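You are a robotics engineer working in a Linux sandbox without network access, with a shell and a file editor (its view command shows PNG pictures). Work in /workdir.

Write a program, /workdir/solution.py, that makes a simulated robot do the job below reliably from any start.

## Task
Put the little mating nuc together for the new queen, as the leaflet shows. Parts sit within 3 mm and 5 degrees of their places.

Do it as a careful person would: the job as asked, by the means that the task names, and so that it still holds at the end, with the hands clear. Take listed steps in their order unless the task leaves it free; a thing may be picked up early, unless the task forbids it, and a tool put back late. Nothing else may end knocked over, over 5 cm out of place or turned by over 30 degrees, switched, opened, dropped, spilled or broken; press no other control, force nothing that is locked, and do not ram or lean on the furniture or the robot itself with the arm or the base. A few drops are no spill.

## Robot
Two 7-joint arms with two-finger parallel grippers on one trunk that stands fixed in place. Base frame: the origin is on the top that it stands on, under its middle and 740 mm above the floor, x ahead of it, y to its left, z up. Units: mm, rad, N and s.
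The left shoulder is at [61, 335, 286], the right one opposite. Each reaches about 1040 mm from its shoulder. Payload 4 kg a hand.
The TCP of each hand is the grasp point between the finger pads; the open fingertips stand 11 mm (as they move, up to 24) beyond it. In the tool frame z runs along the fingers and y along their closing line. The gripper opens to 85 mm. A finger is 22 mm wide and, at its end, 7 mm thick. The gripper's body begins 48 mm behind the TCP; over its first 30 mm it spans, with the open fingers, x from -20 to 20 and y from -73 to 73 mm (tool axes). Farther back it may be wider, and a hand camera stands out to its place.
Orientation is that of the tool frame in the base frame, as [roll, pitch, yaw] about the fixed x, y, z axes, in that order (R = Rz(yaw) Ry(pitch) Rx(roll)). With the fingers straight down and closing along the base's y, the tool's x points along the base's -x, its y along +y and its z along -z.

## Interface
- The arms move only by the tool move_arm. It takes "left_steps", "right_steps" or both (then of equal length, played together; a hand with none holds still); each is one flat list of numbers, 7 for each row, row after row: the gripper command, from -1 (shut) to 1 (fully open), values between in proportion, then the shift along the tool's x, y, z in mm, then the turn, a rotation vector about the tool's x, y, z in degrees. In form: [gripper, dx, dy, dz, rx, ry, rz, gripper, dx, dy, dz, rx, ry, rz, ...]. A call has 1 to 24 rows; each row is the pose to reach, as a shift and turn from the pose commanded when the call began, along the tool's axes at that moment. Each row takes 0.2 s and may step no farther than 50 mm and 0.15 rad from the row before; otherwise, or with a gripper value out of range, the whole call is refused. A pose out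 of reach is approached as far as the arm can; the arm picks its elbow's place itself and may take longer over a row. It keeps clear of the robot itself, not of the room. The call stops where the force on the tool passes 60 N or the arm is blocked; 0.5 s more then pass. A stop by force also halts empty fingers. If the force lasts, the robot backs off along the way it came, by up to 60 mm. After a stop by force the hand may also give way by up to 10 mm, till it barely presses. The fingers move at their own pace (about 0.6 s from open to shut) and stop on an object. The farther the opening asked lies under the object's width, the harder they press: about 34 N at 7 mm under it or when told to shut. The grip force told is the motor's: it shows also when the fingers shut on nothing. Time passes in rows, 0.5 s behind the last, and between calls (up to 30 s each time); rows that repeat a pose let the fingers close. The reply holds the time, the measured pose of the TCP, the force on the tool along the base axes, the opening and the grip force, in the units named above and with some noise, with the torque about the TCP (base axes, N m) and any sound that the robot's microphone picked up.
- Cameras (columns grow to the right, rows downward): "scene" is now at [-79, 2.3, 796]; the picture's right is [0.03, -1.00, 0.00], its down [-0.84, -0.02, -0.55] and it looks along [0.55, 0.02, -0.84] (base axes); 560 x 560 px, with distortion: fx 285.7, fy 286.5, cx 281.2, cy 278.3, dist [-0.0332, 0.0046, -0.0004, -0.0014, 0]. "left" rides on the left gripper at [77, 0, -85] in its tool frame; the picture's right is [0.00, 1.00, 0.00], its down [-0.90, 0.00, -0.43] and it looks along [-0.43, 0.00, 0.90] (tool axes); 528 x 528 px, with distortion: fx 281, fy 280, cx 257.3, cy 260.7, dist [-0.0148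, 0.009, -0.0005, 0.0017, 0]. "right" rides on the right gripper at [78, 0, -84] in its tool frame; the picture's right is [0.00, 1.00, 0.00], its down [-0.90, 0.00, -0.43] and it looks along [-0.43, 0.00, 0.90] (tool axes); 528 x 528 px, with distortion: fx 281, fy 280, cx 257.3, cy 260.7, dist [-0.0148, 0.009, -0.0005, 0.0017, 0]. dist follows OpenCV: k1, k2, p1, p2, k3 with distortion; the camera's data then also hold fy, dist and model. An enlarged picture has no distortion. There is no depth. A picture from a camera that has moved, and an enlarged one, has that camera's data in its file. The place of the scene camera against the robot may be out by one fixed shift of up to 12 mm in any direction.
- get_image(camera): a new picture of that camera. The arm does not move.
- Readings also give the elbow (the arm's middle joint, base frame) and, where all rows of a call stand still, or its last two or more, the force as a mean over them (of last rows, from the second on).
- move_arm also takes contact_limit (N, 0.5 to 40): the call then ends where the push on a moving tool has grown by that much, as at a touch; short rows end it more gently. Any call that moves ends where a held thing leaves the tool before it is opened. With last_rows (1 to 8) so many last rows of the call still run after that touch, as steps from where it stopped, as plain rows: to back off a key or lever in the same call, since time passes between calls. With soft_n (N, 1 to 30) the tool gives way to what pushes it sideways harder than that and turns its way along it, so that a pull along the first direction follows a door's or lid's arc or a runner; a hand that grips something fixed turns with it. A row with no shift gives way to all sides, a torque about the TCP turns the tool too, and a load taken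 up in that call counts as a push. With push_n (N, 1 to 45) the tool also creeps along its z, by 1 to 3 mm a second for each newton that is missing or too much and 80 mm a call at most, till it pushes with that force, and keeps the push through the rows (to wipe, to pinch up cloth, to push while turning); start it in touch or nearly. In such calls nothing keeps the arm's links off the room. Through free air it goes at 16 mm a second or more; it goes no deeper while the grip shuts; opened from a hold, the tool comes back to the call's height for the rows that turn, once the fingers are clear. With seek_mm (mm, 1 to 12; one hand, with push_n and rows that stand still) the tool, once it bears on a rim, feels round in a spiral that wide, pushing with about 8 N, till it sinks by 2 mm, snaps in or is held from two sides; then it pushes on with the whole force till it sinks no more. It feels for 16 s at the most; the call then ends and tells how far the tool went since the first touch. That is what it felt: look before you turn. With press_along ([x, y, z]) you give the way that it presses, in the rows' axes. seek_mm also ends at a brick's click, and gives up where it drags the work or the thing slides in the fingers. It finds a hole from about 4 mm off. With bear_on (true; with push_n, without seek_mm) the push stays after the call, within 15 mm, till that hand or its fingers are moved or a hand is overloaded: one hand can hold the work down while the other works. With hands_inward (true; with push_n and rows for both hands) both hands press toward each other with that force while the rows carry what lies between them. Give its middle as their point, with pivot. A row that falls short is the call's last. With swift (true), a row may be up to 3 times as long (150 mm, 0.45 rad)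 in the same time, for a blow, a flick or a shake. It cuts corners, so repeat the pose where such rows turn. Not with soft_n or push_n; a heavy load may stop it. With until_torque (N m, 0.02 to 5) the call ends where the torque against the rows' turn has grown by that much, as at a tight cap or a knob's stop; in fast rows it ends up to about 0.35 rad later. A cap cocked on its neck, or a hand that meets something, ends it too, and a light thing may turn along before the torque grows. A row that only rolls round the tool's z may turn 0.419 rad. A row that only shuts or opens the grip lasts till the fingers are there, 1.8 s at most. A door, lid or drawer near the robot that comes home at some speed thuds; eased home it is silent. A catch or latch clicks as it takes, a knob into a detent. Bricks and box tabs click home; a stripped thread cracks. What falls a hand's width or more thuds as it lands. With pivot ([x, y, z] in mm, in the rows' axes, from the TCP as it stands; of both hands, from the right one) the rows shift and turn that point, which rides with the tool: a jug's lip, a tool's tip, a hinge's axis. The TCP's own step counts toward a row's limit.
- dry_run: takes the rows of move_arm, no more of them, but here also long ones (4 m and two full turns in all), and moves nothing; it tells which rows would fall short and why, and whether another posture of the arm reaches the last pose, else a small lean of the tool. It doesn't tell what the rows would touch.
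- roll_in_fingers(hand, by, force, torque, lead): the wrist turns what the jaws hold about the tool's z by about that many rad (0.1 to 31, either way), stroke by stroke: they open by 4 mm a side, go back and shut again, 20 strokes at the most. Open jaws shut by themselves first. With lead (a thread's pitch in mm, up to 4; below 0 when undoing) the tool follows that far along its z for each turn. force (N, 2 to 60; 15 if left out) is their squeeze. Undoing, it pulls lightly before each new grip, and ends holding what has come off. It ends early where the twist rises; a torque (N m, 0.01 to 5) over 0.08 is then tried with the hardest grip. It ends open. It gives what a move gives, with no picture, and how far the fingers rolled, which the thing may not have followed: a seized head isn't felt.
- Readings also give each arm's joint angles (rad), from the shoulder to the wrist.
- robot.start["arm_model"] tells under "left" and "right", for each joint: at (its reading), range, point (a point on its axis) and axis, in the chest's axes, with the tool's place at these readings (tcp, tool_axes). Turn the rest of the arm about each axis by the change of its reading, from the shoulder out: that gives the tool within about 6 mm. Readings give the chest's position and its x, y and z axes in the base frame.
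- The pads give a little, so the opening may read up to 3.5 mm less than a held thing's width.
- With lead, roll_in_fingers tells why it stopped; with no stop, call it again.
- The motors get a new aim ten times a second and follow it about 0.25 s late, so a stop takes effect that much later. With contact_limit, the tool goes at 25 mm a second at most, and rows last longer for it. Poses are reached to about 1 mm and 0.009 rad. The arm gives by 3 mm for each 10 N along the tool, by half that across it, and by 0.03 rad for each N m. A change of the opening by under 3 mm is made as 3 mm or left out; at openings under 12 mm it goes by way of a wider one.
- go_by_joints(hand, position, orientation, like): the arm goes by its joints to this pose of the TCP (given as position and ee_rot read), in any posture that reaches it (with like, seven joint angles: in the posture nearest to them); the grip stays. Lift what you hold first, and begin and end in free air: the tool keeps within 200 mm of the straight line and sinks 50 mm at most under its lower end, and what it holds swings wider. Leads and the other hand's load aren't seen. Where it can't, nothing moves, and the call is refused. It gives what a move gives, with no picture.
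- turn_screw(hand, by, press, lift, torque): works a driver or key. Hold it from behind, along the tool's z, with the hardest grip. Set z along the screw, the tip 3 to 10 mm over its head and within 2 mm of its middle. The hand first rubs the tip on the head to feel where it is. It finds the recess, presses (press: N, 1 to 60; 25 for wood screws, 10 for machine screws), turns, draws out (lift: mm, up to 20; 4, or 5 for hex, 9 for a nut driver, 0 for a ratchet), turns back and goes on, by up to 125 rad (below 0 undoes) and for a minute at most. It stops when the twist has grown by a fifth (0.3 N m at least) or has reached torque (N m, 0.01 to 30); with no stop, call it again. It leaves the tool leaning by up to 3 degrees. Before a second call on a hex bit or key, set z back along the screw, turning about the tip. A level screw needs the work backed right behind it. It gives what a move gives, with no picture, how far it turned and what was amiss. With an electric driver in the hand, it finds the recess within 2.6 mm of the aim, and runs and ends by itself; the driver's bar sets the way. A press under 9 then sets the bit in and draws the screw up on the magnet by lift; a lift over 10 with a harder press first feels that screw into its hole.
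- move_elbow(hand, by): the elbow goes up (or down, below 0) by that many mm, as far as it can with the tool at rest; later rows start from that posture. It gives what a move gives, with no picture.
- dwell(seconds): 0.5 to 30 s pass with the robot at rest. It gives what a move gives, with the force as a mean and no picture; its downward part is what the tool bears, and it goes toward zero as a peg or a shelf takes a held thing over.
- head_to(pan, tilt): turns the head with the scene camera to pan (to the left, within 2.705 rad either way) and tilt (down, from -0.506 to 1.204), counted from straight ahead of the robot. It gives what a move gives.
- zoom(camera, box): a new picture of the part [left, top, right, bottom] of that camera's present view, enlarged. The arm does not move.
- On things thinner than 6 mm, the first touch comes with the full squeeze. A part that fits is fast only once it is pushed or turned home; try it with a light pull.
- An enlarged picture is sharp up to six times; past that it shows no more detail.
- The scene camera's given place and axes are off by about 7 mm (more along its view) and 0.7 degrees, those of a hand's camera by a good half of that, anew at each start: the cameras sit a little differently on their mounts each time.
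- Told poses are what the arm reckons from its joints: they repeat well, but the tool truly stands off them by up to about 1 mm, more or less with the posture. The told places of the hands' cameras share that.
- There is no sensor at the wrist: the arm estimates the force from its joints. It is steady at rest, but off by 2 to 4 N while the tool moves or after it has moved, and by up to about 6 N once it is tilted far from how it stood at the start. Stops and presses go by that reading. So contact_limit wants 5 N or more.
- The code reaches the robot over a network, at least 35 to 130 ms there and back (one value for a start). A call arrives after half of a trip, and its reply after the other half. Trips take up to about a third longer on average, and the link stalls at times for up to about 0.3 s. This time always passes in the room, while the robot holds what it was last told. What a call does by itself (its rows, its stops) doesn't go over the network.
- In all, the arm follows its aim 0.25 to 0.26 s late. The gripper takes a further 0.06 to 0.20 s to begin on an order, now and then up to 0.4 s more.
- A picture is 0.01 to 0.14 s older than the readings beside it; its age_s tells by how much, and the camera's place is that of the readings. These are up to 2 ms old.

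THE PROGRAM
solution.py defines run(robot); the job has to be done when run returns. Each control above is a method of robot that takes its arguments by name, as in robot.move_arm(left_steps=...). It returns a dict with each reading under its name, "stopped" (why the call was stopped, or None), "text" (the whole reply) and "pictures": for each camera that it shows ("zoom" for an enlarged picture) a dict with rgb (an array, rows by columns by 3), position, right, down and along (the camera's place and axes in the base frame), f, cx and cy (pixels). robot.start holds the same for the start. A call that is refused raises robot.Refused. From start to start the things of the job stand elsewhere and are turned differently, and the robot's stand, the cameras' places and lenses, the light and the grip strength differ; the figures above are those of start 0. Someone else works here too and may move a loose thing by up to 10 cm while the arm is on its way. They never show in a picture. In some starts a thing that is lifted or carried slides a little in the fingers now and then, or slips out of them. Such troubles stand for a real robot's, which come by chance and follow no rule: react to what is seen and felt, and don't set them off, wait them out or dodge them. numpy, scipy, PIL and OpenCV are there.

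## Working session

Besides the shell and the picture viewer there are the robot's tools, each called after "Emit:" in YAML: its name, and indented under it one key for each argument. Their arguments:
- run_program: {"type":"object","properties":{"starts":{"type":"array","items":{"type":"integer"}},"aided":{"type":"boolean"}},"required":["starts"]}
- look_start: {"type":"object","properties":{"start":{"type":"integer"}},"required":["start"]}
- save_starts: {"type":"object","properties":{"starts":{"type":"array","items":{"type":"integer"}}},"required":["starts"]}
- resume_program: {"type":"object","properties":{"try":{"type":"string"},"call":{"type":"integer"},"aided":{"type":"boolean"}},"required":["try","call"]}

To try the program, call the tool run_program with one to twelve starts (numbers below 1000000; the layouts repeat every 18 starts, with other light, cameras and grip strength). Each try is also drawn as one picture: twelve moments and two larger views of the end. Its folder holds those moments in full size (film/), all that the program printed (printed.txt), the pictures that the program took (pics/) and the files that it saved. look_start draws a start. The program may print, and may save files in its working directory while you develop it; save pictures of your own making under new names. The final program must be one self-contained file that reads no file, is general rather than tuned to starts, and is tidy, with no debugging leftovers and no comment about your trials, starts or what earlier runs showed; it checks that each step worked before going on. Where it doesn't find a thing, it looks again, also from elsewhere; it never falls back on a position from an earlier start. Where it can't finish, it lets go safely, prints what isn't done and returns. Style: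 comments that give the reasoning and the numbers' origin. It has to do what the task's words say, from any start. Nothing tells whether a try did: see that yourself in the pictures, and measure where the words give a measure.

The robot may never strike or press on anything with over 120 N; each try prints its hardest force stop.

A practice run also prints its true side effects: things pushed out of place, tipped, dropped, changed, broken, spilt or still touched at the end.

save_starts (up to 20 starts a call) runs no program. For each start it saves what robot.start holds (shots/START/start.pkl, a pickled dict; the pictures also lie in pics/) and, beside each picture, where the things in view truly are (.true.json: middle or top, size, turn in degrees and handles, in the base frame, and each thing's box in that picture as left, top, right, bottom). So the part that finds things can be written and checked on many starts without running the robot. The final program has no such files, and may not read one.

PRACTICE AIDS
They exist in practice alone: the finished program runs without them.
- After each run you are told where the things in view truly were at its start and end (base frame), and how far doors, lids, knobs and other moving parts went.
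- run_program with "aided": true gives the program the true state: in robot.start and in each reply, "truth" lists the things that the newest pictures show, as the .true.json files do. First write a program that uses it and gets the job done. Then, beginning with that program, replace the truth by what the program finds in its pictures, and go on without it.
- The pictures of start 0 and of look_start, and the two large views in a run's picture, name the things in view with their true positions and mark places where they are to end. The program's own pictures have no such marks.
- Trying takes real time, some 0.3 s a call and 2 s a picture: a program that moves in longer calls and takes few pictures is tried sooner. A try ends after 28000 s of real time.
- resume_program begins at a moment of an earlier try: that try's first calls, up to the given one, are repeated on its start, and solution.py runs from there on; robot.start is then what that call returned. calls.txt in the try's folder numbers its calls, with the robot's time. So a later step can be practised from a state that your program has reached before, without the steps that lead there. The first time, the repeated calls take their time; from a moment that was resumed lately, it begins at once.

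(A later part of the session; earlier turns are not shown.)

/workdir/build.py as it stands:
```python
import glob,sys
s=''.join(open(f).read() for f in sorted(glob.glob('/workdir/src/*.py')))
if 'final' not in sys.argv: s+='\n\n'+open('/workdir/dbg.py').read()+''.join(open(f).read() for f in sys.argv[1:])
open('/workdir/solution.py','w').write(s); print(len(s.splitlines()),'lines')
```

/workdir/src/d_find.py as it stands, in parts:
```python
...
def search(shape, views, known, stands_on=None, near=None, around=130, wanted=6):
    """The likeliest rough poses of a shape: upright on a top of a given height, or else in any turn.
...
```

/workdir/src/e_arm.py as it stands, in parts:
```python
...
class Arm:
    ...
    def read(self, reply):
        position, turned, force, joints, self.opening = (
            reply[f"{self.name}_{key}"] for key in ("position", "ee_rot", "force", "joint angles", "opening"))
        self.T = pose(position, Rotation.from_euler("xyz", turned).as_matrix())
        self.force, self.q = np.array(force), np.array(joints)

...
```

Emit:
run_program:
  starts: [76,77,78,79,80,81,82,83]

```text
start 76: the program ran to its end; ended at 627 s after 313 calls; force stops 0; side effects: nuc vent on the floor; picture: runs/023_start76/film.png
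truly, at the start (base frame, mm): nuc body middle [442.0, 76.0, 63.0], turned 45.0 degrees; queen excluder middle [283.0, -257.0, 52.0], turned 45.0 degrees; fondant feeder middle [189.0, -154.0, 46.0], turned 100.0 degrees; comb frame middle [405.0, -134.0, 48.0], turned 45.0 degrees; comb frame middle [364.0, -175.0, 48.0], turned 45.0 degrees; comb frame middle [323.0, -216.0, 48.0], turned 45.0 degrees; entrance slide middle [426.0, -241.0, 7.0], turned 12.0 degrees; vent slide middle [512.0, -21.0, 12.0], turned -10.0 degrees; crown board middle [730.0, 177.0, 28.0], turned 45.0 degrees; cell plug middle [560.0, 18.0, 26.0], turned -86.0 degrees; feed hole cork middle [643.0, 43.0, 33.0], turned 45.0 degrees; nuc roof middle [612.0, 294.0, 36.0], turned 45.0 degrees; nuc leaflet middle [223.0, 230.0, 133.0], turned 51.0 degrees; nuc board middle [474.0, 43.0, 16.0], turned 45.0 degrees
truly, at the end (base frame, mm): nuc body middle [442.0, 76.0, 63.0], turned 45.0 degrees; queen excluder middle [458.0, 96.0, 64.0], turned 45.0 degrees; fondant feeder middle [483.0, 123.0, 58.0], turned 45.0 degrees; comb frame middle [389.0, 27.0, 67.0], turned 45.0 degrees; comb frame middle [414.0, 53.0, 67.0], turned 45.0 degrees; comb frame middle [439.0, 78.0, 67.0], turned 45.0 degrees; entrance slide middle [426.0, -241.0, 7.0], turned 12.0 degrees; vent slide middle [1018.0, -615.0, -728.0], turned -34.0 degrees; crown board middle [730.0, 177.0, 28.0], turned 45.0 degrees; cell plug middle [560.0, 18.0, 26.0], turned -86.0 degrees; feed hole cork middle [643.0, 43.0, 33.0], turned 45.0 degrees; nuc roof middle [612.0, 294.0, 36.0], turned 45.0 degrees; red t-shirt middle [599.0, 554.0, 32.0], its own corners (two of the hem, then the upper outer ends) [[659.0, 502.0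, 1.0], [601.0, 546.0, 1.0], [634.0, 659.0, 1.0], [584.0, 461.0, 1.0]], the middle of its top edge [556.0, 629.0, 5.0], 20% lying open; nuc leaflet middle [223.0, 230.0, 133.0], turned 51.0 degrees
drops [('vent ', 0.19), ('crown', 0.88), ('cork', 0.14), ('cell ', 0.42)]
The queen excluder is in.
The feeder is in.
The comb frame is in.
The comb frame is in.
The comb frame is in.
Trying again: the vent slide has left the fingers
Trying again: the vent slide is nowhere to be seen
Trying again: the vent slide is nowhere to be seen
Trying again: the vent slide is nowhere to be seen
Trying again: the vent slide is nowhere to be seen
Trying again: the vent slide is nowhere to be seen
Trying again: the vent slide is nowhere to be seen
Trying again: the vent slide is nowhere to be seen
Trying again: the vent slide is nowhere to be seen
Not done: vent slide, entrance slide, crown board, cork, cell plug, roof

start 77: the program ran to its end; ended at 913 s after 464 calls; force stops 0; side effects: nuc entrance on the floor; picture: runs/023_start77/film.png
truly, at the start (base frame, mm): nuc body middle [438.0, 57.0, 63.0], turned 45.0 degrees; queen excluder middle [277.0, -275.0, 52.0], turned 45.0 degrees; fondant feeder middle [139.0, -83.0, 46.0], turned 38.0 degrees; comb frame middle [400.0, -152.0, 48.0], turned 45.0 degrees; comb frame middle [359.0, -193.0, 48.0], turned 45.0 degrees; comb frame middle [317.0, -234.0, 48.0], turned 45.0 degrees; entrance slide middle [346.0, -344.0, 7.0], turned 112.0 degrees; vent slide middle [503.0, -33.0, 18.0], turned 51.0 degrees; crown board middle [727.0, 157.0, 28.0], turned 45.0 degrees; cell plug middle [590.0, -25.0, 28.0], turned 45.0 degrees; feed hole cork middle [639.0, 23.0, 33.0], turned 45.0 degrees;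 nuc roof middle [610.0, 274.0, 36.0], turned 45.0 degrees; nuc leaflet middle [267.0, 280.0, 133.0], turned 52.0 degrees; nuc board middle [470.0, 25.0, 16.0], turned 45.0 degrees
truly, at the end (base frame, mm): nuc body middle [438.0, 57.0, 63.0], turned 45.0 degrees; queen excluder middle [453.0, 79.0, 64.0], turned -135.0 degrees; fondant feeder middle [481.0, 104.0, 58.0], turned 45.0 degrees; comb frame middle [385.0, 10.0, 67.0], turned 45.0 degrees; comb frame middle [409.0, 34.0, 67.0], turned 45.0 degrees; comb frame middle [435.0, 61.0, 67.0], turned 45.0 degrees; entrance slide middle [545.0, -94.0, -737.0], turned 69.0 degrees; vent slide middle [527.0, 37.0, 54.0], turned 45.0 degrees; crown board middle [727.0, 157.0, 28.0], turned 45.0 degrees; cell plug middle [590.0, -25.0, 28.0], turned 45.0 degrees; feed hole cork middle [639.0, 23.0, 33.0], turned 45.0 degrees; nuc roof middle [610.0, 274.0, 36.0], turned 45.0 degrees; nuc leaflet middle [267.0, 280.0, 133.0], turned 52.0 degrees; red t-shirt middle [599.0, 554.0, 32.0], its own corners (two of the hem, then the upper outer ends) [[659.0, 502.0, 1.0], [601.0, 546.0, 1.0], [634.0, 659.0, 1.0], [584.0, 461.0, 1.0]], the middle of its top edge [556.0, 629.0, 5.0], 20% lying open
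drops [('entra', 0.31), ('cork', 0.49), ('cell ', 0.94)]
The queen excluder is in.
Trying again: the feeder has left the fingers
The feeder is in.
The comb frame is in.
The comb frame is in.
The comb frame is in.
The vent slide is in.
Trying again: the entrance slide has left the fingers
Trying again: the entrance slide is nowhere to be seen
Trying again: the entrance slide is nowhere to be seen
Trying again: the entrance slide is nowhere to be seen
Trying again: the entrance slide is nowhere to be seen
Trying again: the entrance slide is nowhere to be seen
Trying again: the entrance slide is nowhere to be seen
Trying again: the entrance slide is nowhere to be seen
Trying again: the entrance slide is nowhere to be seen
Not done: entrance slide, crown board, cork, cell plug, roof

start 78: the program ran to its end; ended at 691 s after 377 calls; force stops 0; side effects: none; picture: runs/023_start78/film.png
truly, at the start (base frame, mm): nuc body middle [450.0, 55.0, 63.0], turned 47.0 degrees; queen excluder middle [303.0, -283.0, 52.0], turned 47.0 degrees; fondant feeder middle [186.0, -152.0, 46.0], turned 33.0 degrees; comb frame middle [421.0, -156.0, 48.0], turned 47.0 degrees; comb frame middle [382.0, -198.0, 48.0], turned 47.0 degrees; comb frame middle [342.0, -241.0, 48.0], turned 47.0 degrees; entrance slide middle [339.0, -89.0, 12.0], turned 23.0 degrees; vent slide middle [489.0, -63.0, 15.0], turned 6.0 degrees; crown board middle [735.0, 167.0, 28.0], turned 47.0 degrees; cell plug middle [544.0, -46.0, 26.0], turned -27.0 degrees; feed hole cork middle [652.0, 29.0, 33.0], turned 47.0 degrees; nuc roof middle [668.0, 324.0, 36.0], turned -128.0 degrees; nuc board middle [484.0, 24.0, 16.0], turned 47.0 degrees; nuc leaflet middle [217.0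, 205.0, 133.0], turned 40.0 degrees
truly, at the end (base frame, mm): nuc body middle [450.0, 55.0, 63.0], turned 47.0 degrees; comb frame middle [400.0, 5.0, 67.0], turned 47.0 degrees; comb frame middle [424.0, 31.0, 67.0], turned 47.0 degrees; entrance slide middle [475.0, -33.0, 54.0], turned 47.0 degrees; vent slide middle [540.0, 38.0, 54.0], turned 47.0 degrees; crown board middle [447.0, 57.0, 117.0], turned 47.0 degrees; cell plug middle [436.0, 44.0, 109.0], turned -28.0 degrees; feed hole cork middle [490.0, 104.0, 114.0], turned 147.0 degrees; nuc roof middle [447.0, 58.0, 133.0], turned -133.0 degrees; red t-shirt middle [599.0, 554.0, 32.0], its own corners (two of the hem, then the upper outer ends) [[658.0, 502.0, 1.0], [601.0, 546.0, 1.0], [634.0, 659.0, 1.0], [584.0, 461.0, 1.0]], the middle of its top edge [556.0, 629.0, 5.0], 20% lying open; nuc leaflet middle [217.0, 205.0, 133.0], turned 40.0 degrees
drops [('cork', 0.56), ('cell ', 0.5)]
The queen excluder is in.
The feeder is in.
Trying again: the comb frame can't be put in as it was held
The comb frame is in.
The comb frame is in.
The comb frame is in.
The vent slide is in.
The entrance slide is in.
The crown board is in.
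Trying again: the cork has left the fingers
The cork is in.
Trying again: the cell plug has left the fingers
The cell plug is in.
The roof is in.
The nuc is put together.

start 79: the program ran to its end; ended at 744 s after 360 calls; force stops 0; side effects: nuc vent on the floor; picture: runs/023_start79/film.png
truly, at the start (base frame, mm): nuc body middle [419.0, 0.0, 63.0], turned 90.0 degrees; queen excluder middle [540.0, -348.0, 52.0], turned 90.0 degrees; fondant feeder middle [379.0, -372.0, 46.0], turned -117.0 degrees; comb frame middle [540.0, -175.0, 48.0], turned 90.0 degrees; comb frame middle [540.0, -233.0, 48.0], turned 90.0 degrees; comb frame middle [540.0, -291.0, 48.0], turned 90.0 degrees; entrance slide middle [591.0, -95.0, 46.0], turned 90.0 degrees; vent slide middle [546.0, 10.0, 22.0], turned -19.0 degrees; crown board middle [553.0, 275.0, 28.0], turned 90.0 degrees; cell plug middle [530.0, 97.0, 26.0], turned -128.0 degrees; feed hole cork middle [585.0, 118.0, 33.0], turned 90.0 degrees; nuc roof middle [387.0, 275.0, 36.0], turned 90.0 degrees; nuc board middle [465.0, 0.0, 16.0], turned 90.0 degrees; nuc leaflet middle [163.0, -47.0, 133.0], turned 88.0 degrees
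truly, at the end (base frame, mm): nuc body middle [419.0, 0.0, 63.0], turned 90.0 degrees; queen excluder middle [415.0, 26.0, 64.0], turned -90.0 degrees; fondant feeder middle [415.0, 63.0, 58.0], turned -90.0 degrees; comb frame middle [416.0, -71.0, 67.0], turned 90.0 degrees; comb frame middle [416.0, -36.0, 67.0], turned 90.0 degrees; comb frame middle [415.0, 0.0, 67.0], turned 90.0 degrees; entrance slide middle [591.0, -95.0, 46.0], turned 90.0 degrees; vent slide middle [1278.0, 288.0, -728.0], turned 147.0 degrees; crown board middle [553.0, 275.0, 28.0], turned 90.0 degrees; cell plug middle [530.0, 97.0, 26.0], turned -128.0 degrees; feed hole cork middle [585.0, 118.0, 33.0], turned 90.0 degrees; nuc roof middle [387.0, 275.0, 36.0], turned 90.0 degrees; red t-shirt middle [182.0, 466.0, 32.0], its own corners (two of the hem, then the upper outer ends) [[261.0, 470.0, 1.0], [189.0, 462.0, 1.0], [133.0, 564.0, 1.0], [237.0, 389.0, 1.0]], the middle of its top edge [98.0, 488.0, 5.0], 20% lying open
drops [('vent ', 0.19), ('entra', 0.87), ('cell ', 0.91), ('roof', 0.85)]
Trying again: the queen excluder has left the fingers
The queen excluder is in.
The feeder is in.
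The comb frame is in.
Trying again: the comb frame has left the fingers
The comb frame is in.
The comb frame is in.
Trying again: the vent slide can't be put in as it was held
Trying again: the vent slide has left the fingers
Trying again: the vent slide is nowhere to be seen
Trying again: the vent slide is nowhere to be seen
Trying again: the vent slide is nowhere to be seen
Trying again: the vent slide is nowhere to be seen
Trying again: the vent slide is nowhere to be seen
Trying again: the vent slide is nowhere to be seen
Trying again: the vent slide is nowhere to be seen
Not done: vent slide, entrance slide, crown board, cork, cell plug, roof

start 80: the program ran to its end; ended at 843 s after 431 calls; force stops 0; side effects: none; picture: runs/023_start80/film.png
truly, at the start (base frame, mm): nuc body middle [438.0, 57.0, 63.0], turned 45.0 degrees; queen excluder middle [277.0, -275.0, 52.0], turned 45.0 degrees; fondant feeder middle [166.0, -129.0, 46.0], turned -53.0 degrees; comb frame middle [400.0, -152.0, 48.0], turned 45.0 degrees; comb frame middle [359.0, -193.0, 48.0], turned 45.0 degrees; comb frame middle [317.0, -234.0, 48.0], turned 45.0 degrees; entrance slide middle [484.0, -188.0, 7.0], turned 103.0 degrees; vent slide middle [498.0, -64.0, 20.0], turned 165.0 degrees; crown board middle [727.0, 157.0, 28.0], turned 45.0 degrees; cell plug middle [537.0, -6.0, 26.0], turned 170.0 degrees; feed hole cork middle [639.0, 23.0, 33.0], turned 45.0 degrees; nuc roof middle [610.0, 274.0, 36.0], turned 45.0 degrees; nuc board middle [470.0, 25.0, 16.0], turned 45.0 degrees; nuc leaflet middle [196.0, 209.0, 133.0], turned 38.0 degrees
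truly, at the end (base frame, mm): nuc body middle [438.0, 57.0, 63.0], turned 45.0 degrees; comb frame middle [384.0, 10.0, 67.0], turned 45.0 degrees; comb frame middle [409.0, 35.0, 67.0], turned 45.0 degrees; entrance slide middle [459.0, -32.0, 54.0], turned 45.0 degrees; vent slide middle [527.0, 37.0, 54.0], turned 45.0 degrees; crown board middle [435.0, 60.0, 117.0], turned 45.0 degrees; cell plug middle [421.0, 48.0, 109.0], turned -121.0 degrees; feed hole cork middle [479.0, 105.0, 114.0], turned 45.0 degrees; nuc roof middle [435.0, 59.0, 133.0], turned 45.0 degrees; red t-shirt middle [599.0, 554.0, 32.0], its own corners (two of the hem, then the upper outer ends) [[659.0, 502.0, 1.0], [601.0, 546.0, 1.0], [634.0, 659.0, 1.0], [584.0, 461.0, 1.0]], the middle of its top edge [556.0, 629.0, 5.0], 20% lying open; nuc leaflet middle [196.0, 209.0, 133.0], turned 38.0 degrees
drops [('vent ', 0.8), ('crown', 0.96), ('roof', 0.43)]
The queen excluder is in.
The feeder is in.
The comb frame is in.
The comb frame is in.
The comb frame is in.
Trying again: the vent slide has left the fingers
The vent slide is in.
The entrance slide is in.
Trying again: the crown board has left the fingers
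The crown board is in.
The cork is in.
Trying again: the cell plug is not where it was
Trying again: the cell plug can't be put in as it was held
The cell plug is in.
Trying again: the roof has left the fingers
The roof is in.
The nuc is put together.

start 81: the program ran to its end; ended at 1474 s after 690 calls; force stops 0; side effects: none; picture: runs/023_start81/film.png
truly, at the start (base frame, mm): nuc body middle [419.0, 100.0, 63.0], turned 90.0 degrees; queen excluder middle [540.0, -248.0, 52.0], turned 90.0 degrees; fondant feeder middle [374.0, -213.0, 46.0], turned -172.0 degrees; comb frame middle [540.0, -75.0, 48.0], turned 90.0 degrees; comb frame middle [540.0, -133.0, 48.0], turned 90.0 degrees; comb frame middle [540.0, -191.0, 48.0], turned 90.0 degrees; entrance slide middle [424.0, -85.0, 12.0], turned -71.0 degrees; vent slide middle [538.0, 108.0, 12.0], turned 2.0 degrees; crown board middle [553.0, 375.0, 28.0], turned 90.0 degrees; cell plug middle [520.0, 168.0, 26.0], turned -38.0 degrees; feed hole cork middle [585.0, 218.0, 33.0], turned 90.0 degrees; nuc roof middle [395.0, 382.0, 36.0], turned 93.0 degrees; nuc leaflet middle [178.0, 19.0, 133.0], turned 86.0 degrees; nuc board middle [465.0, 100.0, 16.0], turned 90.0 degrees
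truly, at the end (base frame, mm): nuc body middle [421.0, 102.0, 63.0], turned 90.0 degrees; queen excluder middle [418.0, 127.0, 64.0], turned -90.0 degrees; fondant feeder middle [417.0, 163.0, 58.0], turned -90.0 degrees; comb frame middle [418.0, 30.0, 67.0], turned 90.0 degrees; comb frame middle [417.0, 65.0, 67.0], turned 90.0 degrees; comb frame middle [418.0, 101.0, 67.0], turned -90.0 degrees; entrance slide middle [499.0, 54.0, 54.0], turned 90.0 degrees; vent slide middle [499.0, 150.0, 54.0], turned 90.0 degrees; crown board middle [418.0, 103.0, 117.0], turned 90.0 degrees; feed hole cork middle [417.0, 165.0, 114.0], turned 81.0 degrees; nuc roof middle [416.0, 102.0, 133.0], turned 90.0 degrees; red t-shirt middle [182.0, 566.0, 32.0], its own corners (two of the hem, then the upper outer ends) [[261.0, 570.0, 1.0], [189.0, 562.0, 1.0], [133.0, 664.0, 1.0], [237.0, 489.0, 1.0]], the middle of its top edge [98.0, 588.0, 5.0], 20% lying open
drops [('vent ', 0.05), ('entra', 0.6), ('cell ', 0.87)]
Trying again: the queen excluder has left the fingers
The queen excluder is in.
The feeder is in.
The comb frame is in.
The comb frame is in.
Trying again: the comb frame does not go in
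Trying again: the comb frame can't be put in as it was held
The comb frame is in.
Trying again: the vent slide has left the fingers
Trying again: the vent slide has left the fingers
The vent slide is in.
Trying again: the entrance slide has left the fingers
Trying again: the entrance slide can't be put in as it was held
Trying again: the left hand got no proper grip on the entrance slide
Trying again: the entrance slide has left the fingers
The entrance slide is in.
The crown board is in.
The cork is in.
Trying again: the cell plug can't be put in as it was held
Trying again: the cell plug has left the fingers
The cell plug is in.
The roof is in.
The nuc is put together.

start 82: the program ran to its end; ended at 844 s after 471 calls; force stops 0; side effects: none; picture: runs/023_start82/film.png
truly, at the start (base frame, mm): nuc body middle [438.0, 57.0, 63.0], turned 45.0 degrees; queen excluder middle [277.0, -275.0, 52.0], turned 45.0 degrees; fondant feeder middle [167.0, -34.0, 44.0], turned 49.0 degrees; comb frame middle [400.0, -152.0, 48.0], turned 45.0 degrees; comb frame middle [359.0, -193.0, 48.0], turned 45.0 degrees; comb frame middle [317.0, -234.0, 48.0], turned 45.0 degrees; entrance slide middle [327.0, -106.0, 12.0], turned -49.0 degrees; vent slide middle [545.0, -79.0, 46.0], turned 45.0 degrees; crown board middle [727.0, 157.0, 28.0], turned 45.0 degrees; cell plug middle [549.0, 1.0, 26.0], turned -12.0 degrees; feed hole cork middle [639.0, 23.0, 33.0], turned 45.0 degrees; nuc roof middle [610.0, 274.0, 36.0], turned 45.0 degrees; nuc leaflet middle [281.0, 246.0, 133.0], turned 45.0 degrees; nuc board middle [470.0, 25.0, 16.0], turned 45.0 degrees
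truly, at the end (base frame, mm): nuc body middle [438.0, 57.0, 63.0], turned 45.0 degrees; comb frame middle [385.0, 10.0, 67.0], turned 45.0 degrees; comb frame middle [410.0, 35.0, 67.0], turned 45.0 degrees; entrance slide middle [458.0, -31.0, 54.0], turned 45.0 degrees; vent slide middle [526.0, 36.0, 54.0], turned 45.0 degrees; crown board middle [435.0, 61.0, 117.0], turned 45.0 degrees; cell plug middle [423.0, 48.0, 109.0], turned -47.0 degrees; feed hole cork middle [479.0, 105.0, 114.0], turned 45.0 degrees; nuc roof middle [436.0, 60.0, 133.0], turned 45.0 degrees; nuc leaflet middle [281.0, 246.0, 133.0], turned 45.0 degrees; red t-shirt middle [599.0, 554.0, 32.0], its own corners (two of the hem, then the upper outer ends) [[659.0, 502.0, 1.0], [601.0, 546.0, 1.0], [634.0, 659.0, 1.0], [584.0, 461.0, 1.0]], the middle of its top edge [556.0, 629.0, 5.0], 20% lying open
drops [('vent ', 0.27), ('cell ', 0.77)]
The queen excluder is in.
The feeder is in.
The comb frame is in.
The comb frame is in.
The comb frame is in.
Trying again: the vent slide has left the fingers
The vent slide is in.
The entrance slide is in.
The crown board is in.
The cork is in.
Trying again: the cell plug has left the fingers
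Trying again: the cell plug does not go in
Trying again: the cell plug can't be put in as it was held
Trying again: the cell plug does not go in
The cell plug is in.
The roof is in.
The nuc is put together.

start 83: the program ran to its end; ended at 820 s after 397 calls; force stops 0; side effects: none; picture: runs/023_start83/film.png
truly, at the start (base frame, mm): nuc body middle [411.0, 34.0, 63.0], turned -54.0 degrees; queen excluder middle [277.0, -275.0, 52.0], turned 45.0 degrees; fondant feeder middle [160.0, -81.0, 46.0], turned 13.0 degrees; comb frame middle [400.0, -152.0, 48.0], turned 45.0 degrees; comb frame middle [359.0, -193.0, 48.0], turned 45.0 degrees; comb frame middle [318.0, -234.0, 48.0], turned 45.0 degrees; entrance slide middle [585.0, -75.0, 16.0], turned 59.0 degrees; vent slide middle [534.0, 97.0, 12.0], turned 89.0 degrees; crown board middle [727.0, 157.0, 28.0], turned 45.0 degrees; cell plug middle [590.0, -25.0, 28.0], turned 45.0 degrees; feed hole cork middle [639.0, 23.0, 33.0], turned 45.0 degrees; nuc roof middle [609.0, 274.0, 36.0], turned 45.0 degrees; nuc leaflet middle [293.0, 302.0, 133.0], turned 52.0 degrees; nuc board middle [470.0, 25.0, 16.0], turned 45.0 degrees
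truly, at the end (base frame, mm): nuc body middle [411.0, 34.0, 63.0], turned -54.0 degrees; queen excluder middle [430.0, 16.0, 64.0], turned 126.0 degrees; fondant feeder middle [452.0, -16.0, 58.0], turned -54.0 degrees; comb frame middle [372.0, 95.0, 67.0], turned 126.0 degrees; comb frame middle [393.0, 66.0, 67.0], turned 126.0 degrees; comb frame middle [413.0, 36.0, 67.0], turned 126.0 degrees; entrance slide middle [321.0, 27.0, 54.0], turned -54.0 degrees; vent slide middle [378.0, -51.0, 54.0], turned -54.0 degrees; crown board middle [415.0, 36.0, 117.0], turned -53.0 degrees; cell plug middle [590.0, -25.0, 28.0], turned 45.0 degrees; feed hole cork middle [493.0, -15.0, 129.0], turned 137.0 degrees; nuc roof middle [609.0, 274.0, 36.0], turned 45.0 degrees; nuc leaflet middle [293.0, 302.0, 133.0], turned 52.0 degrees; red t-shirt middle [599.0, 554.0, 32.0], its own corners (two of the hem, then the upper outer ends) [[658.0, 502.0, 1.0], [601.0, 546.0, 1.0], [634.0, 659.0, 1.0], [584.0, 461.0, 1.0]], the middle of its top edge [556.0, 629.0, 5.0], 20% lying open
drops [('entra', 0.86), ('crown', 0.56), ('cork', 0.91), ('cell ', 0.85), ('roof', 0.69)]
The queen excluder is in.
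The feeder is in.
The comb frame is in.
The comb frame is in.
The comb frame is in.
The vent slide is in.
Trying again: the entrance slide has left the fingers
The entrance slide is in.
Trying again: the crown board has left the fingers
The crown board is in.
Trying again: the cork has left the fingers
Trying again: the cork is nowhere to be seen
Trying again: the left hand finds no place to look from
Trying again: the left hand finds no place to look from
Trying again: the left hand finds no place to look from
Trying again: the cork is nowhere to be seen
Trying again: the left hand finds no place to look from
Trying again: the left hand finds no place to look from
Trying again: the left hand finds no place to look from
Not done: cork, cell plug, roof
```

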